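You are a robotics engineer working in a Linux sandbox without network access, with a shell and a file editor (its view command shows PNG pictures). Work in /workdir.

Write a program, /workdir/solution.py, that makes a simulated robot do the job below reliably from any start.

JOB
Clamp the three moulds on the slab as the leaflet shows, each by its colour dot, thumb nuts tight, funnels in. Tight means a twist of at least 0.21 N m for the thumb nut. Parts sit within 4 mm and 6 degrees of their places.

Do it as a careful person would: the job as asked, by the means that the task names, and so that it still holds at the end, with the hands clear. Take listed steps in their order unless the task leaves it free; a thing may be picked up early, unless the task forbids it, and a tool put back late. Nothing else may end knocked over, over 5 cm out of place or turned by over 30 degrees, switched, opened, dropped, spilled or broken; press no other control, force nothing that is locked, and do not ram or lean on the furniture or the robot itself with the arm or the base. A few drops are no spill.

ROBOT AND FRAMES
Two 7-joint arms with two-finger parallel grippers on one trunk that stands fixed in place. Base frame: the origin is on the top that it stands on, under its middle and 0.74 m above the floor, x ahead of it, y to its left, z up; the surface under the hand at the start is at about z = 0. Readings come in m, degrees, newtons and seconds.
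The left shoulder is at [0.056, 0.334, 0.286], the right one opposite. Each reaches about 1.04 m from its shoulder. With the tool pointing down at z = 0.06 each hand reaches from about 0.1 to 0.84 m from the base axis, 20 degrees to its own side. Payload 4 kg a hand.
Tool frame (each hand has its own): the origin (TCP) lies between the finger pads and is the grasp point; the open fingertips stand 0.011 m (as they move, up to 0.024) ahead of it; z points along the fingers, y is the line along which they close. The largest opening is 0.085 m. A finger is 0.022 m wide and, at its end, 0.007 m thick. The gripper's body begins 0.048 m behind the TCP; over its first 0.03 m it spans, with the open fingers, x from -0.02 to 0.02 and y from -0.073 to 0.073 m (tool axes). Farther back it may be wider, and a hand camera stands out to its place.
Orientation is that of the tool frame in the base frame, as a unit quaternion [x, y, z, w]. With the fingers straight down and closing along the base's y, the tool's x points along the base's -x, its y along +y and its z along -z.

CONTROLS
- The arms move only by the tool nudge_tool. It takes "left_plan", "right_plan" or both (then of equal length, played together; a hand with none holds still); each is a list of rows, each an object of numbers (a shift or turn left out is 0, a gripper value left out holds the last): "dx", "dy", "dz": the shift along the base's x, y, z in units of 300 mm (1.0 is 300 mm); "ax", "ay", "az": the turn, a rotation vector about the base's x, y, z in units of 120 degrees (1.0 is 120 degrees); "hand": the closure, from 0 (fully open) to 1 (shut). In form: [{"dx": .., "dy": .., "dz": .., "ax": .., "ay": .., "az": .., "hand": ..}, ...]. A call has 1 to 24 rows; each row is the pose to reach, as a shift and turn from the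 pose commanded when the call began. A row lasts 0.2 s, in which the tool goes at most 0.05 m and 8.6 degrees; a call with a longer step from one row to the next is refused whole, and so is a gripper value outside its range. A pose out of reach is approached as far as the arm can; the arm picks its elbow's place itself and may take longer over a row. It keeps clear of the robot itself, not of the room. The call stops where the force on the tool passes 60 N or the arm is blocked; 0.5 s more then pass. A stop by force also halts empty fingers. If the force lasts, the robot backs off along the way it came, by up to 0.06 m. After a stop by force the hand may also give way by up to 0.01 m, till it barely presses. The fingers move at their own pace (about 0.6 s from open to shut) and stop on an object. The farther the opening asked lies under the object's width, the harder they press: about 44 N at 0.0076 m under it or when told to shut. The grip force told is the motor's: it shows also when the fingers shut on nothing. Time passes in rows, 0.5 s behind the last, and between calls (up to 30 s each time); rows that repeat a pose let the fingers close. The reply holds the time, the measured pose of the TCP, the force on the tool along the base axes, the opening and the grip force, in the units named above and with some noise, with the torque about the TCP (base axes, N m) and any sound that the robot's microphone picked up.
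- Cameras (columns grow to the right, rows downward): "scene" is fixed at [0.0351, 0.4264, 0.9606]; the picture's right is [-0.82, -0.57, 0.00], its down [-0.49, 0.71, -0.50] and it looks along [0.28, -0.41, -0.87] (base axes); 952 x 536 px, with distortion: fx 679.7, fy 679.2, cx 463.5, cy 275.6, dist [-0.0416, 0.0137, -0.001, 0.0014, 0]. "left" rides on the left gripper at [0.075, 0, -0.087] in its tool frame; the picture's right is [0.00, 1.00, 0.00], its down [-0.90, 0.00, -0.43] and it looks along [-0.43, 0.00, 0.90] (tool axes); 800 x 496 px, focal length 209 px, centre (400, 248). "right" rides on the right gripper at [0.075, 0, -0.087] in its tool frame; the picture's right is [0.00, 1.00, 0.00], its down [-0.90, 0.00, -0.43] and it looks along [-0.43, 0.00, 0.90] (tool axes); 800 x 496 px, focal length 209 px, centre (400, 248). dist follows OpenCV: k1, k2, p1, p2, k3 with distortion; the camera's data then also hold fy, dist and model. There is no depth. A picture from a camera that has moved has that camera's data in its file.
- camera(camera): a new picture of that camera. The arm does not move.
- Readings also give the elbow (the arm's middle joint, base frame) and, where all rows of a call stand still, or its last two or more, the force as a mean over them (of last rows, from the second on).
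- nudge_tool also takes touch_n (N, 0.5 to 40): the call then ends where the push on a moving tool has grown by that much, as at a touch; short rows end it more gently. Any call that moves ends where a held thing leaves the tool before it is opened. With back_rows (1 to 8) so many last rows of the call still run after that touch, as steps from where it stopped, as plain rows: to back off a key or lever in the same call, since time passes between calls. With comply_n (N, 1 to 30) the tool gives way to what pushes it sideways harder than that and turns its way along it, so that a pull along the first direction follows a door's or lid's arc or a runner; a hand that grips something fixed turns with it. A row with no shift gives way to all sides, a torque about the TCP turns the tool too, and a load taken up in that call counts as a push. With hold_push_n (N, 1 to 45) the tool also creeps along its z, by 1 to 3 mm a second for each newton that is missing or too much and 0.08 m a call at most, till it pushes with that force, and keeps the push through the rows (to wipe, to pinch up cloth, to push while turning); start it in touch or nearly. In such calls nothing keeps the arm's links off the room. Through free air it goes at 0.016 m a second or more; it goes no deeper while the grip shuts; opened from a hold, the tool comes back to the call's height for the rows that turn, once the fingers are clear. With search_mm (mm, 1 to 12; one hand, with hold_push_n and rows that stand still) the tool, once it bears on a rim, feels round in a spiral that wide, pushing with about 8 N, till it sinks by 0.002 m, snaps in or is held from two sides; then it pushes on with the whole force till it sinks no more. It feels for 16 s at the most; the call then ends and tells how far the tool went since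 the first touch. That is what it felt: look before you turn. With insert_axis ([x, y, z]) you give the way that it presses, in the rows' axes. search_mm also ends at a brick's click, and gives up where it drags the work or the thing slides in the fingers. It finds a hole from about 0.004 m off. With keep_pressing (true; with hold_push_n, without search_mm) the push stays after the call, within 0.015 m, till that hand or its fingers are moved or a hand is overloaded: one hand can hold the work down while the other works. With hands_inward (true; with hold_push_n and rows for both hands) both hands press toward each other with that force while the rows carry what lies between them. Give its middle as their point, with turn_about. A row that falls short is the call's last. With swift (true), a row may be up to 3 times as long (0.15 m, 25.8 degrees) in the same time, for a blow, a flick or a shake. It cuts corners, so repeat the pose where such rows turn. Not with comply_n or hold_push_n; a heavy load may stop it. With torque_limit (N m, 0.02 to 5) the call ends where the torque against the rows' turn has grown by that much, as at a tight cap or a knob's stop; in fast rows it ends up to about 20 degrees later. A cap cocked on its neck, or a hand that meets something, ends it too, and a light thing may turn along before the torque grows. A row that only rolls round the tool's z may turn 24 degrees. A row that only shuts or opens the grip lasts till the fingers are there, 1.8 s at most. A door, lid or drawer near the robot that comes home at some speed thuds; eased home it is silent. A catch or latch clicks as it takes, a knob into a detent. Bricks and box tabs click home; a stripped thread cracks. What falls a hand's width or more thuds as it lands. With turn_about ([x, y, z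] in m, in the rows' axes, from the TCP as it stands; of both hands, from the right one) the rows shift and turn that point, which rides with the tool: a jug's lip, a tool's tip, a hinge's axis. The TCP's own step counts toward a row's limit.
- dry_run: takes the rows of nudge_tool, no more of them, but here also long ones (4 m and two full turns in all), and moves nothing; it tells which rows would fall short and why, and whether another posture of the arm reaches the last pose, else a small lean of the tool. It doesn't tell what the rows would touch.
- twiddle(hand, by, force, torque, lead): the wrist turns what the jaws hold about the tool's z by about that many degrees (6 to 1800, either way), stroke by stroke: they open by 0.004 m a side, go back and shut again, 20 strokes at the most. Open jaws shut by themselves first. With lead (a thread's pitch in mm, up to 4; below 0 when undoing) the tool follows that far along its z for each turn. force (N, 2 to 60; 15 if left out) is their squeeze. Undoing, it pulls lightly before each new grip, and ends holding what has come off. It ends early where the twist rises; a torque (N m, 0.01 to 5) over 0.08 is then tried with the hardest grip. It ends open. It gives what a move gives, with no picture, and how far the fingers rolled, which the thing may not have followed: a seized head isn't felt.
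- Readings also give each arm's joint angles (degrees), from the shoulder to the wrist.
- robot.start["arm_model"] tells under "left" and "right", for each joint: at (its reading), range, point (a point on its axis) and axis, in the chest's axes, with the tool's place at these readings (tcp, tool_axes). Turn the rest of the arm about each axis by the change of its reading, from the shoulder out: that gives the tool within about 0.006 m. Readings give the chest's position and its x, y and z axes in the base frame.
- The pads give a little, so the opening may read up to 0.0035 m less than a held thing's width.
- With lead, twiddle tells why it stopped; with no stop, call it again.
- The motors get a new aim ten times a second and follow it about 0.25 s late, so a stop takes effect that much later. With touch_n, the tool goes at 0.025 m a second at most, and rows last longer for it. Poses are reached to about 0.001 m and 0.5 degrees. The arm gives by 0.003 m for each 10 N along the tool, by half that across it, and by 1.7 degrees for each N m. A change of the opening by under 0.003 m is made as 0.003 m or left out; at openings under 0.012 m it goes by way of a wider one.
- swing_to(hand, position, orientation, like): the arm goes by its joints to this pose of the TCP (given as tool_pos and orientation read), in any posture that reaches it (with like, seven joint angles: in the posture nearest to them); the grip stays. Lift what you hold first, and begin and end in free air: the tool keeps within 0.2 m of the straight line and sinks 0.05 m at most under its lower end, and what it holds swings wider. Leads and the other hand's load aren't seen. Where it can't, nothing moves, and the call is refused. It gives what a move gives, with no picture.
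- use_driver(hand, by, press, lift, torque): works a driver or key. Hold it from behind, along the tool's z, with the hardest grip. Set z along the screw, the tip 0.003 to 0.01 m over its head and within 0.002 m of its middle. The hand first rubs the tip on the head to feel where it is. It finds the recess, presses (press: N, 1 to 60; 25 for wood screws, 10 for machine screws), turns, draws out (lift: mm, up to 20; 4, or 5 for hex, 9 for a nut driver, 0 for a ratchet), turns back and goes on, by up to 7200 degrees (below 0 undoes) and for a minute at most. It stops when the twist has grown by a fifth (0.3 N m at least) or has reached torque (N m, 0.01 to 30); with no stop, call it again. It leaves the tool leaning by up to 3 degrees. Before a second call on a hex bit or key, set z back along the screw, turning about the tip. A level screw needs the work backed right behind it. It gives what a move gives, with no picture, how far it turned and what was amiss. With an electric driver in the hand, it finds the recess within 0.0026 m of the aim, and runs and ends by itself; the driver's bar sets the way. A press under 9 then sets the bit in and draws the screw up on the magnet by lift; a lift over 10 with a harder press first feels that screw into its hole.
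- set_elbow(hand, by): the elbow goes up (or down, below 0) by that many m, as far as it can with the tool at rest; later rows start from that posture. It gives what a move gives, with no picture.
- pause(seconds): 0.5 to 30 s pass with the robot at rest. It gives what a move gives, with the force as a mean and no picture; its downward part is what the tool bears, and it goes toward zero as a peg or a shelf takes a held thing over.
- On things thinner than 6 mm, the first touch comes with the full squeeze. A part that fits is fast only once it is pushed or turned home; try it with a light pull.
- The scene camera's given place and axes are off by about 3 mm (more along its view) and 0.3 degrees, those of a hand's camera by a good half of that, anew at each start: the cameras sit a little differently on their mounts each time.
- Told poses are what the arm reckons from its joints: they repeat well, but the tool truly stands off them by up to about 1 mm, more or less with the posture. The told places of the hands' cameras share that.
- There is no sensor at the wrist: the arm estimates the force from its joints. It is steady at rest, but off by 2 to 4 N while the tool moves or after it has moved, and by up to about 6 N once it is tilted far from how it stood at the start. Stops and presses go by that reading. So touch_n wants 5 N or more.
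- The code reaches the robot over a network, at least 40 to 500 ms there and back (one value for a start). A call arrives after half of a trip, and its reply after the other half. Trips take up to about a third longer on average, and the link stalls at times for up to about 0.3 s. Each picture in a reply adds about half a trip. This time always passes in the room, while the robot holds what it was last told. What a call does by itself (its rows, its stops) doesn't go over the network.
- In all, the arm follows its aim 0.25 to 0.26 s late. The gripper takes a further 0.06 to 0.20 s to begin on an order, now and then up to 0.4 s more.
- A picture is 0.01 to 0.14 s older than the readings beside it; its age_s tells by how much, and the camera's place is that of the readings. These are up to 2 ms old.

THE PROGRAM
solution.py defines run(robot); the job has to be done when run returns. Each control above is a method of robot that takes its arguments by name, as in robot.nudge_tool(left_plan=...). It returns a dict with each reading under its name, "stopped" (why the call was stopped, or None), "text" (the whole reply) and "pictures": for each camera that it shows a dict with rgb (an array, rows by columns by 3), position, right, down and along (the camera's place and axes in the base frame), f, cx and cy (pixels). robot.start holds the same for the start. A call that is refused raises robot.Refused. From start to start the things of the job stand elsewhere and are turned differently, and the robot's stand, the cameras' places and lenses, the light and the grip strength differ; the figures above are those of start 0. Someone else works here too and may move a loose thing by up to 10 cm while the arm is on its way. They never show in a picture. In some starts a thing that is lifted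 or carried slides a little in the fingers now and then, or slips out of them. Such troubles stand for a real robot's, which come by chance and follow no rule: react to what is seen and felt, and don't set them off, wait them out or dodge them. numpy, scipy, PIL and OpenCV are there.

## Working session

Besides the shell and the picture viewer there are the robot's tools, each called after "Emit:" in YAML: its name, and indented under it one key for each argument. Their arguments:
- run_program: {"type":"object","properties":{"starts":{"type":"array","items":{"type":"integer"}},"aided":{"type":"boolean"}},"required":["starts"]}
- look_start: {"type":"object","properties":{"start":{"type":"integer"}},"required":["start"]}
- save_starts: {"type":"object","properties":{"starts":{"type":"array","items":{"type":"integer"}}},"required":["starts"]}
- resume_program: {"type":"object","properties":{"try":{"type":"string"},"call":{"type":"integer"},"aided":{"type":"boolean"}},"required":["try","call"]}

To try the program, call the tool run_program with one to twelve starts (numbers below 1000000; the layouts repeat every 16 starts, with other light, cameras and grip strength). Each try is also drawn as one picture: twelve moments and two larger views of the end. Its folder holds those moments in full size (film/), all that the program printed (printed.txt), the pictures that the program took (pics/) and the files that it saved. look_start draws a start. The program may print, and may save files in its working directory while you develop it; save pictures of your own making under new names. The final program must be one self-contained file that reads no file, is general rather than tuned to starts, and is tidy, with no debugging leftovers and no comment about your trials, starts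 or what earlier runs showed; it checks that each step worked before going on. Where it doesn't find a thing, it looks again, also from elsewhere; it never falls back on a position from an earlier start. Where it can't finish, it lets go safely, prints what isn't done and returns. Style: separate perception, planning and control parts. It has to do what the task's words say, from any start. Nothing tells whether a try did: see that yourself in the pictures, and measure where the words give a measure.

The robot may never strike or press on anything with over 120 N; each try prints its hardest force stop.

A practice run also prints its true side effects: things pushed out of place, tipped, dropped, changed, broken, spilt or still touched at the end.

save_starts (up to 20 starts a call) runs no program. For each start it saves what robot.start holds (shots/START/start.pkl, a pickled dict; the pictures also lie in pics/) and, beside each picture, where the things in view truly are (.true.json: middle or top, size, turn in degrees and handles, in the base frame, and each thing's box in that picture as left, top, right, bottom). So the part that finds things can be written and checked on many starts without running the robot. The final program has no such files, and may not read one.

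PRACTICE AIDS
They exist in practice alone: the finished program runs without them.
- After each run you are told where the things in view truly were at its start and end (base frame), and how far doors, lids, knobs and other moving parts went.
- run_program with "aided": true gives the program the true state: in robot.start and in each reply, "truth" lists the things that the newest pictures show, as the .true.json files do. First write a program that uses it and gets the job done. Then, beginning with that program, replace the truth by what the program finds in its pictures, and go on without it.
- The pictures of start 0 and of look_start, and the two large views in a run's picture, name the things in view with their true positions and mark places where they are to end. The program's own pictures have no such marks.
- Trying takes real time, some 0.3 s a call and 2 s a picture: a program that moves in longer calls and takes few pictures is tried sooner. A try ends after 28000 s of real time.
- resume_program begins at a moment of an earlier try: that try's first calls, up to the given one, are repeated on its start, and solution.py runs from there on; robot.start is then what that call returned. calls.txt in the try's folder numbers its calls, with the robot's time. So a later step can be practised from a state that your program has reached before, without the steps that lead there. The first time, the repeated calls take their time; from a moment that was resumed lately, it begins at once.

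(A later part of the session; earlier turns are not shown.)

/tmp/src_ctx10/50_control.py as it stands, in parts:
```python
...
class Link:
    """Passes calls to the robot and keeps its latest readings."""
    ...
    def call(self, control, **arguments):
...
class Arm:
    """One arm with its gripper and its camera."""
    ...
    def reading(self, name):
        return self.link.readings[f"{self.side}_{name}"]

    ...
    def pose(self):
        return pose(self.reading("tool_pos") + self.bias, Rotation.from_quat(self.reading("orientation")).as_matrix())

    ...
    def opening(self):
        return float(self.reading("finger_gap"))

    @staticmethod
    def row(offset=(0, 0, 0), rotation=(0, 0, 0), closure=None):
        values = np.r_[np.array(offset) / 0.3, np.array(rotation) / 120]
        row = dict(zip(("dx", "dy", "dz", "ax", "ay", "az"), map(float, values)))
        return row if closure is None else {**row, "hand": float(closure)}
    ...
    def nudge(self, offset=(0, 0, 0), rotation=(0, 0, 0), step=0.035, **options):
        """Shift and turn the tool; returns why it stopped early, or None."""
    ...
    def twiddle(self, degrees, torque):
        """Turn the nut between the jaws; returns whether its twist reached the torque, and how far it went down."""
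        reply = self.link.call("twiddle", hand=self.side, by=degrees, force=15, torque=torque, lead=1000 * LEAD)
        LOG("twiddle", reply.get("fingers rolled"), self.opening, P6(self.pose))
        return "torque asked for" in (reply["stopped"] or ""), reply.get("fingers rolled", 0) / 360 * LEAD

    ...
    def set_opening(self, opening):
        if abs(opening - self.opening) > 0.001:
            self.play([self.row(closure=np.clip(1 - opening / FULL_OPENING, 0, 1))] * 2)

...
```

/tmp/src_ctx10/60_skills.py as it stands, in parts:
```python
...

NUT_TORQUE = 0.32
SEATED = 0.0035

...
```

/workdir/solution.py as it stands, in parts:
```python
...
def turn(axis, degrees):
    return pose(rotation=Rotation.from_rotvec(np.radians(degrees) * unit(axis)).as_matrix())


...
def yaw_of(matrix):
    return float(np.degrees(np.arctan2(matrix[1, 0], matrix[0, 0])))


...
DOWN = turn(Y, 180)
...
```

```bash
cd /workdir && grep -h "allow a turn" runs/*/printed.txt | cut -c1-200 | grep -v "^\[" | head -8; grep -n "class Chain" -A42 solution.py; grep -n "def tighten" -B3 -A17 src/60_skills.py; grep -n "def twiddle" -B2 -A8 src/50_control.py; cat dev/strip.py
```

```text
right joints allow a turn about the tool's z of: [260.0, -90.0]
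right [ 0.3  -0.35  0.25] [0.2993, -0.35, 0.2496] (["right joints allow a turn about the tool's z of: [360.0, -90.0]"], [-85.8, 30.1, -109.8, 121.6, 29.6, 71.7, 143.2])
left [0.264 0.    0.16 ] [0.2643, 0.0004, 0.1606] (["left joints allow a turn about the tool's z of: [130.0, -350.0]"], [17.7, 34.4, -59.8, 108.9, 35.5, 57.5, 86.7])
left [0.264 0.    0.16 ] [0.2644, 0.0002, 0.1602] (["left joints allow a turn about the tool's z of: [80.0, -360.0]"], [13.4, 41.5, -71.0, 108.7, 44.3, 63.7, 123.1])
left [0.264 0.    0.16 ] [0.2644, 0.0001, 0.1605] (["left joints allow a turn about the tool's z of: [130.0, -350.0]"], [17.9, 34.3, -59.3, 108.9, 35.1, 57.3, 87.1])
left [0.264 0.    0.16 ] [0.2645, 0.0, 0.1606] (["left joints allow a turn about the tool's z of: [170.0, -300.0]"], [24.7, 29.2, -46.9, 108.9, 26.2, 53.4, 51.2])
left [0.264 0.    0.16 ] [0.2635, -0.0006, 0.1596] (["left joints allow a turn about the tool's z of: [210.0, -260.0]"], [33.0, 25.6, -34.3, 109.3, 18.3, 50.7, 13.5])
left [0.264 0.    0.16 ] [0.264, -0.0005, 0.1603] (["left joints allow a turn about the tool's z of: [260.0, -210.0]"], [41.3, 23.2, -22.5, 109.6, 11.4, 49.3, -24.7])
1415:class Chain:
1416-    """One arm's kinematics; joint angles are in radians, one posture to a row."""
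1417-
1418-    def __init__(self, model, chest):
1419-        self.reference, self.limits = np.radians(model["at"]), np.radians(model["range"])
1420-        self.points, self.axes = np.array(model["point"]) + chest, unit(model["axis"])
1421-        self.cross = np.array([np.cross(np.eye(3), axis) for axis in self.axes])
1422-        self.tool = pose(np.array(model["tcp"]) + chest, Rotation.from_matrix(np.array(model["tool_axes"]).T).as_matrix())
1423-        points, axes, tool = (value[0] for value in self.forward(np.zeros((1, 7))))
1424-        self.signs, self.upright_tool = np.sign([axes[i, 2 - i % 2] for i in range(7)]), tool[:3, :3]
1425-        self.shoulder = np.r_[points[0, :2], points[1, 2]]
1426-        self.upper, self.fore, self.hand = np.diff([points[1, 2], points[3, 2], points[5, 2], tool[2, 3]])
1427-        self.column = Solid.rod(self.shoulder * [1, 1, 0], self.shoulder, 0.05)
1428-
1429-    def forward(self, joints):
1430-        """Each joint's point and axis, and the tool's pose."""
1431-        change, link = joints - self.reference, np.tile(np.eye(4), (len(joints), 1, 1))
1432-        points, axes = np.empty((2, len(joints), 7, 3))
1433-        for i, cross in enumerate(self.cross):
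1434-            rotation = link[:, :3, :3]
1435-            points[:, i], axes[:, i] = rotation @ self.points[i] + link[:, :3, 3], rotation @ self.axes[i]
1436-            sine, cosine = np.sin(change[:, i, None, None]), np.cos(change[:, i, None, None])
1437-            rotation[:] = rotation @ (np.eye(3) + sine * cross + (1 - cosine) * (cross @ cross))
1438-            link[:, :3, 3] = points[:, i] - rotation @ self.points[i]
1439-        return points, axes, link @ self.tool
1440-
1441-    def tool_at(self, joints):
1442-        return self.forward(joints[None])[2][0]
1443-
1444-    def follow(self, joints, target, rounds=3):
1445-        """The postures after the least joint motion to a pose, and whether each is valid there."""
1446-        for _ in range(rounds):
1447-            points, axes, tool = self.forward(joints)
1448-            rotation = Rotation.from_matrix(target[:3, :3] @ tool[:, :3, :3].transpose(0, 2, 1)).as_rotvec()
1449-            error = np.hstack([target[:3, 3] - tool[:, :3, 3], rotation])
1450-            rates = np.concatenate([np.cross(axes, tool[:, None, :3, 3] - points), axes], 2)
1451-            normal = rates.transpose(0, 2, 1) @ rates + 1e-5 * np.eye(6)
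1452-            joints = joints + (rates @ np.linalg.solve(normal, error[..., None]))[..., 0]
1453-        return joints, (np.abs(error).max(1) < 0.002) & (self.leeway(joints) > 2)
1454-
1455-    def leeway(self, joints):
1456-        """Degrees from the nearest joint limit or from the straight wrist and elbow."""
1457-        to_limit = np.minimum(joints - self.limits[:, 0], self.limits[:, 1] - joints).min(-1)
392-            LOG("NUT NOT FAST")
393-        raise Trouble("the nut does not find its stud")
394-
395:    def tighten(self, arm, height):
396-        """Turn the held nut down from a height in bouts, between which the open fingers are set square round it again."""
397-        nut, grasp, bottom = self.held, self.transfer.grasp, self.transfer.seat.pose(self.transfer.place)[2, 3]
398-        nut.pose, self.held = shift(*(arm.pose @ self.in_hand)[:2, 3], height), None
399-        for bout in range(8):
400-            is_tight, sunk = arm.twiddle(1800 if bout else 30, NUT_TORQUE)
401-            if arm.opening < grasp.width - 0.005:
402-                self.bench.lose(nut)
403-                raise Trouble("the nut has come off its stud")
404-            if is_tight and bout:
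405-                return
406-            nut.pose[2, 3] = max(nut.pose[2, 3] - sunk, bottom)
407-            arm.set_opening(max(arm.opening, grasp.width + 0.008))
408-            square = pose(nut.pose[:3, 3] + grasp.tool[2, 3] * Z) @ turn(Z, yaw_of(arm.pose @ DOWN)) @ DOWN
409-            LOG("square", D(*difference(arm.pose, square)))
410-            arm.nudge(*difference(arm.pose, square), 0.002, touch_n=8)
411-        raise Trouble("the nut does not come tight")
412-
140-        return self.pose[2, 3] - height < 0.0025
141-
142:    def twiddle(self, degrees, torque):
143-        """Turn the nut between the jaws; returns whether its twist reached the torque, and how far it went down."""
144-        reply = self.link.call("twiddle", hand=self.side, by=degrees, force=15, torque=torque, lead=1000 * LEAD)
145-        LOG("twiddle", reply.get("fingers rolled"), self.opening, P6(self.pose))
146-        return "torque asked for" in (reply["stopped"] or ""), reply.get("fingers rolled", 0) / 360 * LEAD
147-
148-    def settle(self):
149-        self.link.call("pause", seconds=1.0)
150-
import glob,re
s=''.join(open(f).read() for f in sorted(glob.glob('/workdir/src/*.py')))
out=[l for l in s.split('\n') if not re.match(r'\s*(LOG\(|DRAW\(|for view in close: DRAW\()',l)]
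s=re.sub(r'\n{4,}','\n\n\n','\n'.join(out)).rstrip('\n')+'\n'
assert not re.search(r'\b(LOG|DRAW|P6|DUMP)\b|\bD\(',s)
compile(s,'solution.py','exec')
open('/workdir/solution.py','w').write(s); print(len(s.split('\n')),'lines; longest',max(map(len,s.split('\n'))))
```

```bash
cd /workdir && python3 - <<'E'
def rep(f,old,new):
    s=open(f).read(); assert s.count(old)==1,(f,old); open(f,'w').write(s.replace(old,new))
rep('src/50_control.py','''        return float(self.reading("finger_gap"))
''','''        return float(self.reading("finger_gap"))

    @property
    def twist(self):
        return float(self.reading("ft_torque")[2])
''')
rep('src/50_control.py','''    def settle(self):
''','''    def wind_up(self, twist):
        """Turn an upright nut on in small steps until it resists with a twist; returns the twist that it showed.

        Readings under load scatter and their zero wanders, so several are averaged and the zero is taken with open jaws.
        """
        opening, zero, readings = self.opening, self.twist, []
        self.set_opening(0.0)
        while len(readings) < 5 or (len(readings) < 24 and np.mean(readings[-5:]) - zero < twist):
            self.nudge(rotation=-1.5 * Z)
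            readings.append(self.twist)
        self.set_opening(opening)
        LOG("wind_up", zero, readings, self.twist)
        return np.mean(readings[-5:]) - self.twist

    def settle(self):
''')
rep('src/60_skills.py','''NUT_TORQUE = 0.32
''','''SNUG_TWIST, AIMED_TWIST, LEAST_TWIST = 0.32, 0.38, 0.29  # N m; the job's 0.21 with a margin for the readings' scatter
''')
rep('src/60_skills.py','''        """Turn the held nut down from a height in bouts, between which the open fingers are set square round it again."""
''','''        """Turn the held nut down from a height in bouts, with the open fingers set square round it after each; then wind it up."""
''')
rep('src/60_skills.py','''        for bout in range(8):
            is_tight, sunk = arm.twiddle(1800 if bout else 30, NUT_TORQUE)
''','''        for bout in range(10):
            is_snug, sunk = arm.twiddle(1800 if bout else 30, SNUG_TWIST)
''')
rep('src/60_skills.py','''            if is_tight and bout:
                return
''','''            if is_snug and bout and (twist := arm.wind_up(AIMED_TWIST)) >= LEAST_TWIST:
                print(f"a nut is tight with {twist:.2f} N m")
                return
''')
E
python3 dev/strip.py && cp solution.py dev/candidate.py && python3 - <<'E'
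s=open('/workdir/dev/candidate.py').read()
s+='''

def truth(robot, xy):
    T = robot.camera(camera="right").get("truth", [])
    return [t for t in T if "nut" in t["name"] and np.hypot(*(np.array(t["centre"][:2])-xy))<0.03][0]["yaw"]
def run(robot):
    link = Link(robot); arm = Arm(link, "right"); arm.settle()
    hand = lambda: yaw_of(arm.pose @ DOWN)
    def square(xy):
        y = truth(robot, xy); arm.nudge(rotation=((y+22.5-hand()+22.5) % 45 - 22.5)*Z); return y
    def loosen(xy, deg):
        square(xy); arm.set_opening(0.0); arm.nudge(rotation=deg*Z); arm.set_opening(0.038)
    for xy, yaw in (((0.235,-0.057),-14+22.5), ((0.476,-0.021),-126+112.5)):
        xy = np.array(xy)
        arm.set_opening(0.042)
        link.call("swing_to", hand="right", position=[xy[0],xy[1],0.2], orientation=Rotation.from_matrix((turn(Z,yaw)@DOWN)[:3,:3]).as_quat().tolist())
        arm.nudge((0,0,0.1085-arm.pose[2,3]))
        print("NUT", xy, truth(robot, xy))
        loosen(xy, 40)
        y = square(xy); zero = arm.twist; arm.set_opening(0.0); print("grip N", arm.reading("gripper_force"), "from", y)
        for k in range(5):
            v = []
            for j in range(6):
                arm.nudge(rotation=-1.8*Z); v.append(round(arm.twist-zero,2))
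            print("  to", truth(robot, xy), round(np.mean(v),2), v)
        arm.set_opening(0.038); print("  zero moved", round(arm.twist-zero,2))
        for cycle in range(3):
            loosen(xy, 50+17*cycle)
            arm.nudge(rotation=(-30+7*cycle)*Z)
            snug, _ = arm.twiddle(1800, SNUG_TWIST)
            y1 = truth(robot, xy); off = (hand()-y1-22.5+22.5) % 45 - 22.5; gap = arm.opening; h = hand()
            twist = arm.wind_up(AIMED_TWIST)
            print(f"cycle snug {snug} nut {y1} hand off {off:.0f} gap {gap} -> rolled {hand()-h:.0f} nut {truth(robot, xy)} twist {twist:.2f}")
        arm.nudge((0,0,0.1))
    link.call("swing_to", hand="right", position=[0.4,-0.4,0.3], orientation=[0,1,0,0])
'''
open('/workdir/solution.py','w').write(s)
E
python3 -m py_compile solution.py
```

```text
2683 lines; longest 140
```

Emit:
resume_program:
  try: "030_start100000"
  call: 543
  aided: true

```text
start 100000: the program ran to its end; ended at 1391 s after 207 calls; force stops 0; side effects: none; picture: runs/035_start100000/film.png
truly, at the start (base frame, m): clamping slab middle [0.356, -0.039, 0.045], turned -171.0 degrees; pocket frame middle [0.434, 0.104, 0.023], turned 174.0 degrees; clamp bar middle [0.269, -0.264, 0.006], turned -10.0 degrees; pink mould block middle [0.636, 0.282, 0.015], turned -74.0 degrees; pink mould cover middle [0.504, 0.416, 0.011], turned -60.0 degrees; small funnel middle [0.168, -0.247, 0.023], turned -170.0 degrees; blue mould block middle [0.376, 0.338, 0.015], turned 43.0 degrees; blue mould cover middle [0.184, 0.262, 0.011], turned 29.0 degrees; small funnel middle [0.233, -0.246, 0.034], turned -67.0 degrees; yellow mould block middle [0.472, 0.253, 0.015], turned -61.0 degrees; yellow mould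 cover middle [0.341, 0.208, 0.011], turned -142.0 degrees; small funnel middle [0.355, -0.425, 0.022], turned 177.0 degrees; thumb nut middle [0.279, -0.487, 0.009], turned -77.0 degrees; thumb nut middle [0.401, -0.498, 0.009], turned -122.0 degrees; leaflet middle [0.664, -0.175, 0.133], turned -93.0 degrees; wood stain tin middle [0.68, 0.45, 0.059], turned -78.0 degrees
truly, at the end (base frame, m): clamping slab middle [0.356, -0.039, 0.045], turned -171.0 degrees; pocket frame middle [0.356, -0.039, 0.045], turned -172.0 degrees; clamp bar middle [0.356, -0.04, 0.074], turned 9.0 degrees; pink mould block middle [0.415, -0.03, 0.037], turned -172.0 degrees; pink mould cover middle [0.415, -0.029, 0.057], turned -172.0 degrees; small funnel middle [0.416, -0.031, 0.086], turned -134.0 degrees; blue mould block middle [0.356, -0.038, 0.037], turned 8.0 degrees; blue mould cover middle [0.355, -0.038, 0.057], turned 8.0 degrees; small funnel middle [0.356, -0.039, 0.086], turned 30.0 degrees; yellow mould block middle [0.297, -0.047, 0.037], turned -172.0 degrees; yellow mould cover middle [0.296, -0.047, 0.057], turned -172.0 degrees; small funnel middle [0.297, -0.049, 0.086], turned -55.0 degrees; thumb nut middle [0.235, -0.057, 0.088], turned -24.0 degrees; thumb nut middle [0.476, -0.021, 0.088], turned -136.0 degrees; funnel holder middle [0.371, -0.371, 0.014], turned -90.0 degrees; lid middle [0.66, -0.61, 0.1], turned -107.0 degrees
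NUT [ 0.235 -0.057] -14.0
grip N 27.5 from 26.0
  to 15.0 -0.0 [0.03, 0.06, -0.04, -0.01, -0.01, -0.05]
  to 4.0 0.03 [0.0, 0.06, 0.08, 0.06, 0.05, -0.05]
  to -6.0 0.09 [0.02, -0.07, 0.16, 0.12, 0.18, 0.14]
  to -15.0 0.29 [0.1, 0.28, 0.17, 0.4, 0.35, 0.44]
  to -25.0 0.49 [0.25, 0.45, 0.49, 0.55, 0.6, 0.62]
  zero moved 0.01
cycle snug True nut -12.0 hand off 1 gap 0.046 -> rolled -8 nut -18.0 twist 0.28
cycle snug True nut -27.0 hand off 15 gap 0.0468 -> rolled -21 nut -30.0 twist 0.45
cycle snug True nut -19.0 hand off 0 gap 0.046 -> rolled -8 nut -24.0 twist 0.44
NUT [ 0.476 -0.021] -126.0
grip N 28.1 from -86.0
  to -97.0 -0.01 [0.0, -0.03, -0.03, -0.04, 0.0, 0.02]
  to -108.0 0.1 [0.09, 0.11, 0.03, 0.1, 0.1, 0.14]
  to -118.0 0.11 [0.06, 0.13, 0.14, 0.14, -0.01, 0.22]
  to -128.0 0.23 [0.07, 0.21, 0.3, 0.3, 0.38, 0.11]
  to -138.0 0.37 [0.4, 0.42, 0.41, 0.41, 0.39, 0.2]
  zero moved -0.18
cycle snug True nut -131.0 hand off 1 gap 0.046 -> rolled -8 nut -136.0 twist 0.43
cycle snug True nut -135.0 hand off -8 gap 0.046 -> rolled -7 nut -136.0 twist 0.45
cycle snug True nut -128.0 hand off 1 gap 0.046 -> rolled -10 nut -136.0 twist 0.41
```

```bash
cd /workdir && cp solution.py dev/probe_wind.py && cp dev/candidate.py solution.py && md5sum solution.py
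```

```text
6f2ab7126fc7c8d99c69bf3a1fd18a92  solution.py
```

```bash
cd /workdir && sed -i 's/len(readings) < 24 and/len(readings) < 30 and/; s/self.nudge(rotation=-1.5 \* Z)/self.nudge(rotation=-1.2 * Z)/' src/50_control.py && python3 dev/strip.py && python3 dev/lint.py solution.py | grep -v "unused local"; cp solution.py dev/candidate.py; diff dev/final_solution.py solution.py; md5sum solution.py
```

```text
2683 lines; longest 140
never used: ['run']
self/arm/bench attrs not defined: ['CARRY_HEIGHT', 'CELL', 'LEVELS', 'STEP', 'TALLEST']
2017a2018,2021
>     @property
>     def twist(self):
>         return float(self.reading("ft_torque")[2])
> 
2101a2106,2118
>     def wind_up(self, twist):
>         """Turn an upright nut on in small steps until it resists with a twist; returns the twist that it showed.
> 
>         Readings under load scatter and their zero wanders, so several are averaged and the zero is taken with open jaws.
>         """
>         opening, zero, readings = self.opening, self.twist, []
>         self.set_opening(0.0)
>         while len(readings) < 5 or (len(readings) < 30 and np.mean(readings[-5:]) - zero < twist):
>             self.nudge(rotation=-1.2 * Z)
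>             readings.append(self.twist)
>         self.set_opening(opening)
>         return np.mean(readings[-5:]) - self.twist
> 
2303c2320
< NUT_TORQUE = 0.32
---
> SNUG_TWIST, AIMED_TWIST, LEAST_TWIST = 0.32, 0.38, 0.29  # N m; the job's 0.21 with a margin for the readings' scatter
2497c2514
<         """Turn the held nut down from a height in bouts, between which the open fingers are set square round it again."""
---
>         """Turn the held nut down from a height in bouts, with the open fingers set square round it after each; then wind it up."""
2500,2501c2517,2518
<         for bout in range(8):
<             is_tight, sunk = arm.twiddle(1800 if bout else 30, NUT_TORQUE)
---
>         for bout in range(10):
>             is_snug, sunk = arm.twiddle(1800 if bout else 30, SNUG_TWIST)
2505c2522,2523
<             if is_tight and bout:
---
>             if is_snug and bout and (twist := arm.wind_up(AIMED_TWIST)) >= LEAST_TWIST:
>                 print(f"a nut is tight with {twist:.2f} N m")
800e9127669bd49f0ba49b874b4afffa  solution.py
```

Emit:
run_program:
  starts: [300000,300017,300034,300051,300068,300085,300102,300119,300136,300153,300170,300187]
  aided: false

```text
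start 300000: the program ran to its end; ended at 1401 s after 596 calls; force stops 0; side effects: none; picture: runs/036_start300000/film.png
truly, at the start (base frame, m): clamping slab middle [0.356, -0.039, 0.045], turned -171.0 degrees; pocket frame middle [0.434, 0.104, 0.023], turned 174.0 degrees; clamp bar middle [0.269, -0.264, 0.006], turned -10.0 degrees; pink mould block middle [0.636, 0.282, 0.015], turned -74.0 degrees; pink mould cover middle [0.504, 0.416, 0.011], turned -60.0 degrees; small funnel middle [0.168, -0.247, 0.023], turned -170.0 degrees; blue mould block middle [0.376, 0.338, 0.015], turned 43.0 degrees; blue mould cover middle [0.184, 0.262, 0.011], turned 29.0 degrees; small funnel middle [0.233, -0.246, 0.034], turned -67.0 degrees; yellow mould block middle [0.472, 0.253, 0.015], turned -61.0 degrees; yellow mould cover middle [0.341, 0.208, 0.011], turned -142.0 degrees; small funnel middle [0.355, -0.425, 0.022], turned 177.0 degrees; thumb nut middle [0.279, -0.487, 0.009], turned -77.0 degrees; thumb nut middle [0.401, -0.498, 0.009], turned -122.0 degrees; leaflet middle [0.664, -0.175, 0.133], turned -93.0 degrees; funnel holder middle [0.37, -0.37, 0.014], turned -90.0 degrees
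truly, at the end (base frame, m): clamping slab middle [0.356, -0.039, 0.045], turned -171.0 degrees; pocket frame middle [0.356, -0.039, 0.045], turned -171.0 degrees; clamp bar middle [0.356, -0.039, 0.074], turned 9.0 degrees; pink mould block middle [0.414, -0.029, 0.037], turned -171.0 degrees; pink mould cover middle [0.414, -0.029, 0.057], turned -171.0 degrees; small funnel middle [0.416, -0.03, 0.086], turned -129.0 degrees; blue mould block middle [0.355, -0.038, 0.037], turned 9.0 degrees; blue mould cover middle [0.354, -0.038, 0.057], turned 9.0 degrees; small funnel middle [0.356, -0.038, 0.086], turned 33.0 degrees; yellow mould block middle [0.296, -0.048, 0.037], turned -172.0 degrees; yellow mould cover middle [0.297, -0.048, 0.057], turned -171.0 degrees; small funnel middle [0.297, -0.049, 0.086], turned -83.0 degrees; thumb nut middle [0.235, -0.058, 0.088], turned -71.0 degrees; thumb nut middle [0.476, -0.021, 0.088], turned -39.0 degrees; funnel holder middle [0.37, -0.371, 0.014], turned -90.0 degrees
the part slipped out of the fingers
a nut is tight with 0.31 N m
a nut is tight with 0.45 N m
The moulds are clamped and the funnels are in.

start 300017: the program ran to its end; ended at 1106 s after 516 calls; force stops 0; side effects: none; picture: runs/036_start300017/film.png
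truly, at the start (base frame, m): clamping slab middle [0.28, 0.139, 0.045], turned 12.0 degrees; pocket frame middle [0.39, 0.453, 0.023], turned -9.0 degrees; clamp bar middle [0.324, 0.005, 0.006], turned -6.0 degrees; pink mould block middle [0.072, 0.56, 0.015], turned -174.0 degrees; pink mould cover middle [0.201, 0.603, 0.011], turned -73.0 degrees; small funnel middle [0.259, -0.031, 0.022], turned 21.0 degrees; blue mould block middle [0.326, 0.325, 0.015], turned 130.0 degrees; blue mould cover middle [0.366, 0.557, 0.011], turned -9.0 degrees; small funnel middle [0.316, -0.032, 0.015], turned -9.0 degrees; yellow mould block middle [0.442, 0.28, 0.015], turned -81.0 degrees; yellow mould cover middle [0.321, 0.678, 0.011], turned 17.0 degrees; small funnel middle [0.533, -0.043, 0.022], turned -1.0 degrees; thumb nut middle [0.382, -0.169, 0.009], turned -59.0 degrees; thumb nut middle [0.549, -0.136, 0.009], turned 58.0 degrees; funnel holder middle [0.31, -0.079, 0.014], turned -96.0 degrees; leaflet middle [0.656, 0.285, 0.133], turned -87.0 degrees
truly, at the end (base frame, m): clamping slab middle [0.28, 0.139, 0.045], turned 12.0 degrees; pocket frame middle [0.28, 0.138, 0.045], turned 12.0 degrees; clamp bar middle [0.28, 0.139, 0.074], turned 12.0 degrees; pink mould block middle [0.222, 0.125, 0.037], turned 12.0 degrees; pink mould cover middle [0.223, 0.124, 0.057], turned -168.0 degrees; small funnel middle [0.339, 0.152, 0.086], turned 64.0 degrees; blue mould block middle [0.281, 0.139, 0.037], turned -168.0 degrees; blue mould cover middle [0.28, 0.139, 0.057], turned -167.0 degrees; small funnel middle [0.28, 0.14, 0.086], turned -60.0 degrees; yellow mould block middle [0.339, 0.151, 0.037], turned -168.0 degrees; yellow mould cover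 middle [0.339, 0.151, 0.057], turned -167.0 degrees; small funnel middle [0.222, 0.127, 0.086], turned 10.0 degrees; thumb nut middle [0.161, 0.113, 0.088], turned -82.0 degrees; thumb nut middle [0.399, 0.165, 0.088], turned 66.0 degrees
a nut is tight with 0.47 N m
a nut is tight with 0.46 N m
The moulds are clamped and the funnels are in.

start 300034: the program ran to its end; ended at 1799 s after 825 calls; force stops 0; side effects: none; picture: runs/036_start300034/film.png
truly, at the start (base frame, m): clamping slab middle [0.298, -0.081, 0.045], turned -90.0 degrees; pocket frame middle [0.209, 0.153, 0.023], turned -173.0 degrees; clamp bar middle [0.369, -0.281, 0.006], turned -1.0 degrees; pink mould block middle [0.417, 0.078, 0.015], turned 37.0 degrees; pink mould cover middle [0.212, 0.289, 0.011], turned -126.0 degrees; small funnel middle [0.256, -0.278, 0.034], turned 111.0 degrees; blue mould block middle [0.333, 0.292, 0.015], turned 44.0 degrees; blue mould cover middle [0.386, 0.432, 0.011], turned 84.0 degrees; small funnel middle [0.362, -0.279, 0.034], turned -92.0 degrees; yellow mould block middle [0.558, 0.206, 0.015], turned -42.0 degrees; yellow mould cover middle [0.313, 0.476, 0.011], turned 90.0 degrees; small funnel middle [0.453, -0.398, 0.012], turned -53.0 degrees; thumb nut middle [0.276, -0.443, 0.009], turned -134.0 degrees; thumb nut middle [0.489, -0.498, 0.009], turned -31.0 degrees; leaflet middle [0.672, -0.171, 0.133], turned -89.0 degrees; funnel holder middle [0.366, -0.358, 0.014], turned -84.0 degrees
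truly, at the end (base frame, m): clamping slab middle [0.298, -0.081, 0.045], turned -90.0 degrees; pocket frame middle [0.298, -0.082, 0.045], turned 90.0 degrees; clamp bar middle [0.298, -0.203, 0.074], turned 90.0 degrees; pink mould block middle [0.298, -0.021, 0.037], turned 90.0 degrees; pink mould cover middle [0.298, -0.021, 0.057], turned -90.0 degrees; small funnel middle [0.298, -0.023, 0.074], turned 167.0 degrees; blue mould block middle [0.298, -0.081, 0.037], turned 90.0 degrees; blue mould cover middle [0.298, -0.081, 0.057], turned 90.0 degrees; small funnel middle [0.426, -0.351, 0.033], turned -116.0 degrees; yellow mould block middle [0.298, -0.141, 0.037], turned -90.0 degrees; yellow mould cover middle [0.298, -0.141, 0.057], turned -90.0 degrees; small funnel middle [0.453, -0.398, 0.012], turned -53.0 degrees; thumb nut middle [0.298, 0.041, 0.088], turned -131.0 degrees; thumb nut middle [0.298, -0.203, 0.088], turned -95.0 degrees; funnel holder middle [0.366, -0.358, 0.014], turned -83.0 degrees; lid middle [0.66, -0.61, 0.1], turned -107.0 degrees
a nut is tight with 0.64 N m
a nut is tight with 0.36 N m
the fingers met something at the funnel
the funnel does not sit in its place
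the funnel does not sit in its place
the funnel does not sit in its place
the funnel does not sit in its place
the funnel does not sit in its place
the funnel does not sit in its place
the funnel does not sit in its place
the funnel does not sit in its place
Not fitted: funnel, funnel, funnel

start 300051: the program ran to its end; ended at 1462 s after 581 calls; force stops 0; side effects: none; picture: runs/036_start300051/film.png
truly, at the start (base frame, m): clamping slab middle [0.215, 0.03, 0.045], turned -93.0 degrees; pocket frame middle [0.357, 0.068, 0.023], turned 90.0 degrees; clamp bar middle [0.205, -0.418, 0.006], turned -1.0 degrees; pink mould block middle [0.269, 0.295, 0.015], turned 55.0 degrees; pink mould cover middle [0.334, 0.414, 0.011], turned -137.0 degrees; small funnel middle [0.136, -0.195, 0.022], turned -33.0 degrees; blue mould block middle [0.002, 0.241, 0.015], turned -48.0 degrees; blue mould cover middle [0.026, 0.163, 0.011], turned -96.0 degrees; small funnel middle [0.274, -0.181, 0.022], turned -26.0 degrees; yellow mould block middle [0.159, 0.26, 0.015], turned -142.0 degrees; yellow mould cover middle [0.381, 0.53, 0.011], turned 135.0 degrees; small funnel middle [0.384, -0.201, 0.012], turned 16.0 degrees; thumb nut middle [-0.002, -0.215, 0.009], turned 158.0 degrees; thumb nut middle [0.177, -0.348, 0.009], turned 106.0 degrees; leaflet middle [0.566, -0.031, 0.133], turned -90.0 degrees; wood stain tin middle [0.58, 0.55, 0.059], turned -78.0 degrees
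truly, at the end (base frame, m): clamping slab middle [0.215, 0.029, 0.045], turned -93.0 degrees; pocket frame middle [0.215, 0.029, 0.045], turned 87.0 degrees; clamp bar middle [0.216, 0.029, 0.074], turned 87.0 degrees; pink mould block middle [0.216, 0.088, 0.037], turned 87.0 degrees; pink mould cover middle [0.216, 0.088, 0.057], turned 87.0 degrees; small funnel middle [0.216, 0.029, 0.086], turned -6.0 degrees; blue mould block middle [0.214, 0.028, 0.037], turned 87.0 degrees; blue mould cover middle [0.214, 0.028, 0.057], turned 87.0 degrees; small funnel middle [0.213, -0.031, 0.086], turned -59.0 degrees; yellow mould block middle [0.212, -0.031, 0.037], turned -93.0 degrees; yellow mould cover middle [0.212, -0.031, 0.057], turned 87.0 degrees; small funnel middle [0.218, 0.088, 0.086], turned 15.0 degrees; thumb nut middle [0.221, 0.151, 0.088], turned -149.0 degrees; thumb nut middle [0.21, -0.092, 0.088], turned 43.0 degrees; lid middle [0.56, -0.51, 0.1], turned -107.0 degrees; wood stain tin middle [0.58, 0.55, 0.059], turned -78.0 degrees
a nut is tight with 0.50 N m
a nut is tight with 0.42 N m
The moulds are clamped and the funnels are in.

start 300068: the program ran to its end; ended at 1318 s after 559 calls; force stops 0; side effects: none; picture: runs/036_start300068/film.png
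truly, at the start (base frame, m): clamping slab middle [0.272, 0.069, 0.045], turned 176.0 degrees; pocket frame middle [0.134, 0.526, 0.023], turned -67.0 degrees; clamp bar middle [0.389, -0.34, 0.006], turned 12.0 degrees; pink mould block middle [0.412, 0.312, 0.015], turned 70.0 degrees; pink mould cover middle [0.287, 0.244, 0.011], turned 17.0 degrees; small funnel middle [0.198, -0.066, 0.022], turned -172.0 degrees; blue mould block middle [0.423, 0.491, 0.015], turned 99.0 degrees; blue mould cover middle [0.453, 0.572, 0.011], turned 83.0 degrees; small funnel middle [0.292, -0.048, 0.022], turned 170.0 degrees; yellow mould block middle [0.155, 0.241, 0.015], turned -142.0 degrees; yellow mould cover middle [0.327, 0.556, 0.011], turned 6.0 degrees; small funnel middle [0.325, -0.157, 0.022], turned -146.0 degrees; thumb nut middle [0.175, -0.218, 0.009], turned -136.0 degrees; thumb nut middle [0.461, -0.15, 0.009], turned -99.0 degrees; wood stain tin middle [0.63, 0.7, 0.059], turned -78.0 degrees; leaflet middle [0.591, 0.096, 0.133], turned -89.0 degrees
truly, at the end (base frame, m): clamping slab middle [0.272, 0.073, 0.045], turned 176.0 degrees; pocket frame middle [0.272, 0.073, 0.045], turned 176.0 degrees; clamp bar middle [0.273, 0.073, 0.074], turned 175.0 degrees; pink mould block middle [0.331, 0.069, 0.037], turned -4.0 degrees; pink mould cover middle [0.331, 0.069, 0.057], turned -3.0 degrees; small funnel middle [0.274, 0.073, 0.086], turned -147.0 degrees; blue mould block middle [0.271, 0.074, 0.037], turned -4.0 degrees; blue mould cover middle [0.271, 0.074, 0.057], turned -4.0 degrees; small funnel middle [0.333, 0.068, 0.086], turned -165.0 degrees; yellow mould block middle [0.212, 0.077, 0.037], turned 176.0 degrees; yellow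 mould cover middle [0.211, 0.077, 0.057], turned 176.0 degrees; small funnel middle [0.213, 0.077, 0.086], turned 179.0 degrees; thumb nut middle [0.151, 0.082, 0.088], turned -115.0 degrees; thumb nut middle [0.394, 0.063, 0.088], turned -135.0 degrees
the blue block is not where it was
the part slipped out of the fingers
a nut is tight with 0.69 N m
a nut is tight with 0.37 N m
The moulds are clamped and the funnels are in.

start 300085: the program ran to its end; ended at 1433 s after 631 calls; force stops 0; side effects: none; picture: runs/036_start300085/film.png
truly, at the start (base frame, m): clamping slab middle [0.229, 0.057, 0.045], turned -46.0 degrees; pocket frame middle [0.454, 0.151, 0.023], turned -90.0 degrees; clamp bar middle [0.252, -0.146, 0.006], turned -1.0 degrees; pink mould block middle [0.365, 0.287, 0.015], turned -22.0 degrees; pink mould cover middle [0.206, 0.42, 0.011], turned 41.0 degrees; small funnel middle [0.221, -0.293, 0.022], turned -74.0 degrees; blue mould block middle [0.359, 0.396, 0.015], turned -131.0 degrees; blue mould cover middle [0.258, 0.276, 0.011], turned -10.0 degrees; small funnel middle [0.308, -0.243, 0.033], turned -87.0 degrees; yellow mould block middle [0.649, 0.39, 0.015], turned 69.0 degrees; yellow mould cover middle [0.237, 0.568, 0.011], turned 165.0 degrees; small funnel middle [0.412, -0.273, 0.022], turned -169.0 degrees; thumb nut middle [0.182, -0.419, 0.009], turned -119.0 degrees; thumb nut middle [0.359, -0.374, 0.009], turned -173.0 degrees; leaflet middle [0.651, -0.048, 0.133], turned -89.0 degrees; funnel holder middle [0.308, -0.243, 0.014], turned -87.0 degrees
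truly, at the end (base frame, m): clamping slab middle [0.227, 0.056, 0.045], turned -45.0 degrees; pocket frame middle [0.226, 0.055, 0.045], turned -45.0 degrees; clamp bar middle [0.227, 0.055, 0.074], turned 135.0 degrees; pink mould block middle [0.184, 0.097, 0.037], turned -45.0 degrees; pink mould cover middle [0.184, 0.096, 0.057], turned -45.0 degrees; small funnel middle [0.227, 0.056, 0.086], turned -31.0 degrees; blue mould block middle [0.226, 0.054, 0.037], turned 135.0 degrees; blue mould cover middle [0.227, 0.054, 0.057], turned -45.0 degrees; small funnel middle [0.269, 0.013, 0.086], turned -58.0 degrees; yellow mould block middle [0.269, 0.012, 0.037], turned -45.0 degrees; yellow mould cover middle [0.269, 0.012, 0.057], turned 135.0 degrees; small funnel middle [0.185, 0.098, 0.086], turned -154.0 degrees; thumb nut middle [0.313, -0.031, 0.088], turned -165.0 degrees; thumb nut middle [0.141, 0.142, 0.088], turned -43.0 degrees
a nut is tight with 0.35 N m
a nut is tight with 0.47 N m
The moulds are clamped and the funnels are in.

start 300102: the program ran to its end; ended at 1140 s after 520 calls; force stops 0; side effects: none; picture: runs/036_start300102/film.png
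truly, at the start (base frame, m): clamping slab middle [0.272, 0.144, 0.045], turned 122.0 degrees; pocket frame middle [0.335, 0.36, 0.023], turned 2.0 degrees; clamp bar middle [0.378, -0.066, 0.006], turned 6.0 degrees; pink mould block middle [0.487, 0.158, 0.015], turned -141.0 degrees; pink mould cover middle [0.142, 0.628, 0.011], turned -29.0 degrees; small funnel middle [0.29, -0.243, 0.022], turned 59.0 degrees; blue mould block middle [0.587, 0.388, 0.015], turned -87.0 degrees; blue mould cover middle [0.45, 0.471, 0.011], turned 133.0 degrees; small funnel middle [0.361, -0.229, 0.022], turned 3.0 degrees; yellow mould block middle [0.475, 0.258, 0.015], turned -167.0 degrees; yellow mould cover middle [0.295, 0.455, 0.011], turned 148.0 degrees; small funnel middle [0.52, -0.224, 0.022], turned -80.0 degrees; thumb nut middle [0.446, -0.362, 0.009], turned -106.0 degrees; thumb nut middle [0.602, -0.257, 0.009], turned -152.0 degrees; leaflet middle [0.648, 0.077, 0.133], turned -87.0 degrees; funnel holder middle [0.37, -0.17, 0.014], turned -90.0 degrees
truly, at the end (base frame, m): clamping slab middle [0.272, 0.143, 0.045], turned 122.0 degrees; pocket frame middle [0.273, 0.144, 0.045], turned -58.0 degrees; clamp bar middle [0.272, 0.143, 0.074], turned -58.0 degrees; pink mould block middle [0.304, 0.094, 0.037], turned 122.0 degrees; pink mould cover middle [0.304, 0.094, 0.057], turned -57.0 degrees; small funnel middle [0.272, 0.144, 0.086], turned 31.0 degrees; blue mould block middle [0.272, 0.145, 0.037], turned 122.0 degrees; blue mould cover middle [0.272, 0.144, 0.057], turned 123.0 degrees; small funnel middle [0.24, 0.194, 0.086], turned 5.0 degrees; yellow mould block middle [0.241, 0.196, 0.037], turned -58.0 degrees; yellow mould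 cover middle [0.241, 0.197, 0.057], turned 122.0 degrees; small funnel middle [0.304, 0.092, 0.086], turned -78.0 degrees; thumb nut middle [0.208, 0.247, 0.088], turned -90.0 degrees; thumb nut middle [0.336, 0.04, 0.088], turned 167.0 degrees
the frame is not where it was
the frame is not where it was
a nut is tight with 0.59 N m
a nut is tight with 0.82 N m
The moulds are clamped and the funnels are in.

start 300119: the program ran to its end; ended at 1116 s after 521 calls; force stops 0; side effects: none; picture: runs/036_start300119/film.png
truly, at the start (base frame, m): clamping slab middle [0.339, -0.033, 0.045], turned -173.0 degrees; pocket frame middle [0.396, 0.218, 0.023], turned 55.0 degrees; clamp bar middle [0.534, -0.165, 0.006], turned -9.0 degrees; pink mould block middle [0.374, 0.581, 0.015], turned 140.0 degrees; pink mould cover middle [0.259, 0.403, 0.011], turned -124.0 degrees; small funnel middle [0.185, -0.226, 0.012], turned -170.0 degrees; blue mould block middle [0.451, 0.416, 0.015], turned 154.0 degrees; blue mould cover middle [0.233, 0.577, 0.011], turned 93.0 degrees; small funnel middle [0.346, -0.281, 0.022], turned -72.0 degrees; yellow mould block middle [0.244, 0.178, 0.015], turned 39.0 degrees; yellow mould cover middle [0.56, 0.402, 0.011], turned 137.0 degrees; small funnel middle [0.341, -0.2, 0.033], turned -89.0 degrees; thumb nut middle [0.21, -0.274, 0.009], turned 15.0 degrees; thumb nut middle [0.42, -0.421, 0.009], turned 103.0 degrees; funnel holder middle [0.281, -0.201, 0.014], turned -89.0 degrees; leaflet middle [0.65, 0.122, 0.133], turned -86.0 degrees
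truly, at the end (base frame, m): clamping slab middle [0.339, -0.033, 0.045], turned -173.0 degrees; pocket frame middle [0.34, -0.033, 0.045], turned 7.0 degrees; clamp bar middle [0.339, -0.033, 0.074], turned 7.0 degrees; pink mould block middle [0.399, -0.027, 0.037], turned 6.0 degrees; pink mould cover middle [0.399, -0.026, 0.057], turned -173.0 degrees; small funnel middle [0.339, -0.034, 0.086], turned -117.0 degrees; blue mould block middle [0.339, -0.033, 0.037], turned 7.0 degrees; blue mould cover middle [0.338, -0.033, 0.057], turned 7.0 degrees; small funnel middle [0.28, -0.04, 0.086], turned -124.0 degrees; yellow mould block middle [0.28, -0.04, 0.037], turned 7.0 degrees; yellow mould cover middle [0.279, -0.039, 0.057], turned 7.0 degrees; small funnel middle [0.399, -0.026, 0.086], turned -82.0 degrees; thumb nut middle [0.461, -0.018, 0.088], turned 65.0 degrees; thumb nut middle [0.218, -0.047, 0.088], turned 122.0 degrees
a nut is tight with 0.38 N m
a nut is tight with 0.43 N m
The moulds are clamped and the funnels are in.

start 300136: the program ran to its end; ended at 1159 s after 554 calls; force stops 0; side effects: none; picture: runs/036_start300136/film.png
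truly, at the start (base frame, m): clamping slab middle [0.334, 0.11, 0.045], turned 32.0 degrees; pocket frame middle [0.393, 0.327, 0.023], turned 6.0 degrees; clamp bar middle [0.37, -0.062, 0.006], turned 1.0 degrees; pink mould block middle [0.161, 0.325, 0.015], turned 166.0 degrees; pink mould cover middle [0.628, 0.523, 0.011], turned -33.0 degrees; small funnel middle [0.399, -0.221, 0.022], turned -95.0 degrees; blue mould block middle [0.482, 0.428, 0.015], turned -151.0 degrees; blue mould cover middle [0.357, 0.635, 0.011], turned 119.0 degrees; small funnel middle [0.34, -0.066, 0.034], turned -66.0 degrees; yellow mould block middle [0.357, 0.426, 0.015], turned 37.0 degrees; yellow mould cover middle [0.146, 0.443, 0.011], turned -90.0 degrees; small funnel middle [0.402, -0.096, 0.022], turned -127.0 degrees; thumb nut middle [0.301, -0.214, 0.009], turned -25.0 degrees; thumb nut middle [0.458, -0.287, 0.009], turned -59.0 degrees; leaflet middle [0.657, 0.121, 0.133], turned -87.0 degrees; wood stain tin middle [0.68, 0.65, 0.059], turned -78.0 degrees
truly, at the end (base frame, m): clamping slab middle [0.334, 0.11, 0.045], turned 32.0 degrees; pocket frame middle [0.335, 0.11, 0.045], turned 32.0 degrees; clamp bar middle [0.335, 0.11, 0.074], turned 32.0 degrees; pink mould block middle [0.284, 0.078, 0.037], turned -148.0 degrees; pink mould cover middle [0.285, 0.079, 0.057], turned -148.0 degrees; small funnel middle [0.385, 0.142, 0.086], turned -62.0 degrees; blue mould block middle [0.335, 0.111, 0.037], turned -148.0 degrees; blue mould cover middle [0.335, 0.111, 0.057], turned 32.0 degrees; small funnel middle [0.284, 0.079, 0.086], turned -4.0 degrees; yellow mould block middle [0.386, 0.143, 0.037], turned 32.0 degrees; yellow mould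 cover middle [0.386, 0.143, 0.057], turned 33.0 degrees; small funnel middle [0.335, 0.11, 0.086], turned -95.0 degrees; thumb nut middle [0.231, 0.045, 0.088], turned -65.0 degrees; thumb nut middle [0.437, 0.176, 0.088], turned -28.0 degrees
a nut is tight with 0.50 N m
a nut is tight with 0.34 N m
The moulds are clamped and the funnels are in.

start 300153: the program ran to its end; ended at 1212 s after 556 calls; force stops 0; side effects: none; picture: runs/036_start300153/film.png
truly, at the start (base frame, m): clamping slab middle [0.264, -0.016, 0.045], turned -93.0 degrees; pocket frame middle [0.136, 0.013, 0.023], turned 93.0 degrees; clamp bar middle [0.309, -0.233, 0.006], turned -2.0 degrees; pink mould block middle [0.402, 0.016, 0.015], turned 163.0 degrees; pink mould cover middle [0.311, 0.199, 0.011], turned -50.0 degrees; small funnel middle [0.238, -0.383, 0.022], turned 18.0 degrees; blue mould block middle [0.41, 0.198, 0.015], turned 142.0 degrees; blue mould cover middle [0.341, 0.327, 0.011], turned 118.0 degrees; small funnel middle [0.295, -0.281, 0.012], turned -79.0 degrees; yellow mould block middle [0.484, 0.394, 0.015], turned -143.0 degrees; yellow mould cover middle [0.188, 0.227, 0.011], turned -111.0 degrees; small funnel middle [0.413, -0.295, 0.033], turned -80.0 degrees; thumb nut middle [0.249, -0.442, 0.009], turned 122.0 degrees; thumb nut middle [0.329, -0.395, 0.009], turned 86.0 degrees; leaflet middle [0.601, 0.014, 0.133], turned -97.0 degrees; wood stain tin middle [0.63, 0.5, 0.059], turned -78.0 degrees
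truly, at the end (base frame, m): clamping slab middle [0.264, -0.016, 0.045], turned -93.0 degrees; pocket frame middle [0.264, -0.017, 0.045], turned 87.0 degrees; clamp bar middle [0.265, -0.017, 0.074], turned 87.0 degrees; pink mould block middle [0.267, 0.042, 0.037], turned -93.0 degrees; pink mould cover middle [0.266, 0.042, 0.057], turned -93.0 degrees; small funnel middle [0.262, -0.076, 0.086], turned -16.0 degrees; blue mould block middle [0.264, -0.017, 0.037], turned 87.0 degrees; blue mould cover middle [0.265, -0.016, 0.057], turned 86.0 degrees; small funnel middle [0.269, 0.043, 0.086], turned 109.0 degrees; yellow mould block middle [0.261, -0.076, 0.037], turned -93.0 degrees; yellow mould cover middle [0.261, -0.076, 0.057], turned 87.0 degrees; small funnel middle [0.265, -0.017, 0.086], turned -20.0 degrees; thumb nut middle [0.257, -0.138, 0.088], turned 62.0 degrees; thumb nut middle [0.271, 0.105, 0.088], turned 57.0 degrees; lid middle [0.61, -0.56, 0.1], turned -107.0 degrees; funnel holder middle [0.354, -0.309, 0.014], turned -78.0 degrees
a nut is tight with 0.39 N m
a nut is tight with 0.46 N m
The moulds are clamped and the funnels are in.

start 300170: the program ran to its end; ended at 1496 s after 596 calls; force stops 0; side effects: none; picture: runs/036_start300170/film.png
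truly, at the start (base frame, m): clamping slab middle [0.199, 0.07, 0.045], turned -94.0 degrees; pocket frame middle [0.32, 0.277, 0.023], turned 2.0 degrees; clamp bar middle [0.386, -0.144, 0.006], turned 3.0 degrees; pink mould block middle [0.35, 0.382, 0.015], turned 158.0 degrees; pink mould cover middle [0.456, 0.567, 0.011], turned -43.0 degrees; small funnel middle [0.242, -0.144, 0.022], turned -61.0 degrees; blue mould block middle [0.55, 0.409, 0.015], turned 114.0 degrees; blue mould cover middle [0.15, 0.484, 0.011], turned -97.0 degrees; small funnel middle [0.389, -0.158, 0.034], turned -5.0 degrees; yellow mould block middle [0.33, 0.187, 0.015], turned 75.0 degrees; yellow mould cover middle [0.236, 0.42, 0.011], turned 139.0 degrees; small funnel middle [0.463, -0.146, 0.034], turned -88.0 degrees; thumb nut middle [0.145, -0.179, 0.009], turned -119.0 degrees; thumb nut middle [0.403, -0.295, 0.009], turned -79.0 degrees; leaflet middle [0.66, 0.004, 0.133], turned -89.0 degrees; wood stain tin middle [0.68, 0.6, 0.059], turned -78.0 degrees
truly, at the end (base frame, m): clamping slab middle [0.199, 0.07, 0.045], turned -94.0 degrees; pocket frame middle [0.199, 0.071, 0.045], turned -94.0 degrees; clamp bar middle [0.199, 0.069, 0.074], turned 86.0 degrees; pink mould block middle [0.203, 0.13, 0.037], turned 86.0 degrees; pink mould cover middle [0.203, 0.13, 0.057], turned -94.0 degrees; small funnel middle [0.195, 0.01, 0.086], turned -95.0 degrees; blue mould block middle [0.199, 0.07, 0.037], turned 86.0 degrees; blue mould cover middle [0.199, 0.069, 0.057], turned 86.0 degrees; small funnel middle [0.203, 0.13, 0.086], turned 23.0 degrees; yellow mould block middle [0.196, 0.01, 0.037], turned 86.0 degrees; yellow mould cover middle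 [0.196, 0.01, 0.057], turned 86.0 degrees; small funnel middle [0.199, 0.07, 0.086], turned -62.0 degrees; thumb nut middle [0.191, -0.052, 0.088], turned -166.0 degrees; thumb nut middle [0.207, 0.192, 0.088], turned -41.0 degrees
a nut is tight with 0.45 N m
a nut is tight with 0.51 N m
The moulds are clamped and the funnels are in.

start 300187: the program ran to its end; ended at 1225 s after 586 calls; force stops 0; side effects: none; picture: runs/036_start300187/film.png
truly, at the start (base frame, m): clamping slab middle [0.366, 0.202, 0.045], turned -89.0 degrees; pocket frame middle [0.625, 0.228, 0.023], turned -11.0 degrees; clamp bar middle [0.251, 0.003, 0.006], turned -80.0 degrees; pink mould block middle [0.718, -0.01, 0.015], turned -131.0 degrees; pink mould cover middle [0.612, -0.052, 0.011], turned -114.0 degrees; small funnel middle [0.088, 0.118, 0.012], turned -157.0 degrees; blue mould block middle [0.461, -0.113, 0.015], turned 53.0 degrees; blue mould cover middle [0.504, 0.016, 0.011], turned -84.0 degrees; small funnel middle [0.247, 0.041, 0.034], turned 143.0 degrees; yellow mould block middle [0.852, -0.025, 0.015], turned -5.0 degrees; yellow mould cover middle [0.697, -0.241, 0.011], turned 88.0 degrees; small funnel middle [0.086, -0.023, 0.012], turned -89.0 degrees; thumb nut middle [0.008, 0.15, 0.009], turned -8.0 degrees; thumb nut middle [0.089, -0.138, 0.009], turned -65.0 degrees; leaflet middle [0.436, -0.264, 0.133], turned 179.0 degrees; funnel holder middle [0.149, 0.059, 0.014], turned 180.0 degrees
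truly, at the end (base frame, m): clamping slab middle [0.366, 0.202, 0.045], turned -89.0 degrees; pocket frame middle [0.366, 0.203, 0.045], turned -89.0 degrees; clamp bar middle [0.366, 0.203, 0.074], turned -88.0 degrees; pink mould block middle [0.365, 0.262, 0.037], turned -89.0 degrees; pink mould cover middle [0.365, 0.261, 0.057], turned -89.0 degrees; small funnel middle [0.365, 0.203, 0.086], turned 133.0 degrees; blue mould block middle [0.367, 0.202, 0.037], turned 91.0 degrees; blue mould cover middle [0.367, 0.202, 0.057], turned -88.0 degrees; small funnel middle [0.367, 0.142, 0.086], turned 115.0 degrees; yellow mould block middle [0.368, 0.142, 0.037], turned 91.0 degrees; yellow mould cover middle [0.368, 0.143, 0.057], turned 92.0 degrees; small funnel middle [0.364, 0.262, 0.086], turned 178.0 degrees; thumb nut middle [0.369, 0.08, 0.088], turned -126.0 degrees; thumb nut middle [0.363, 0.324, 0.088], turned 56.0 degrees
a nut is tight with 0.55 N m
a nut is tight with 0.49 N m
the funnel is not where it was
The moulds are clamped and the funnels are in.
```

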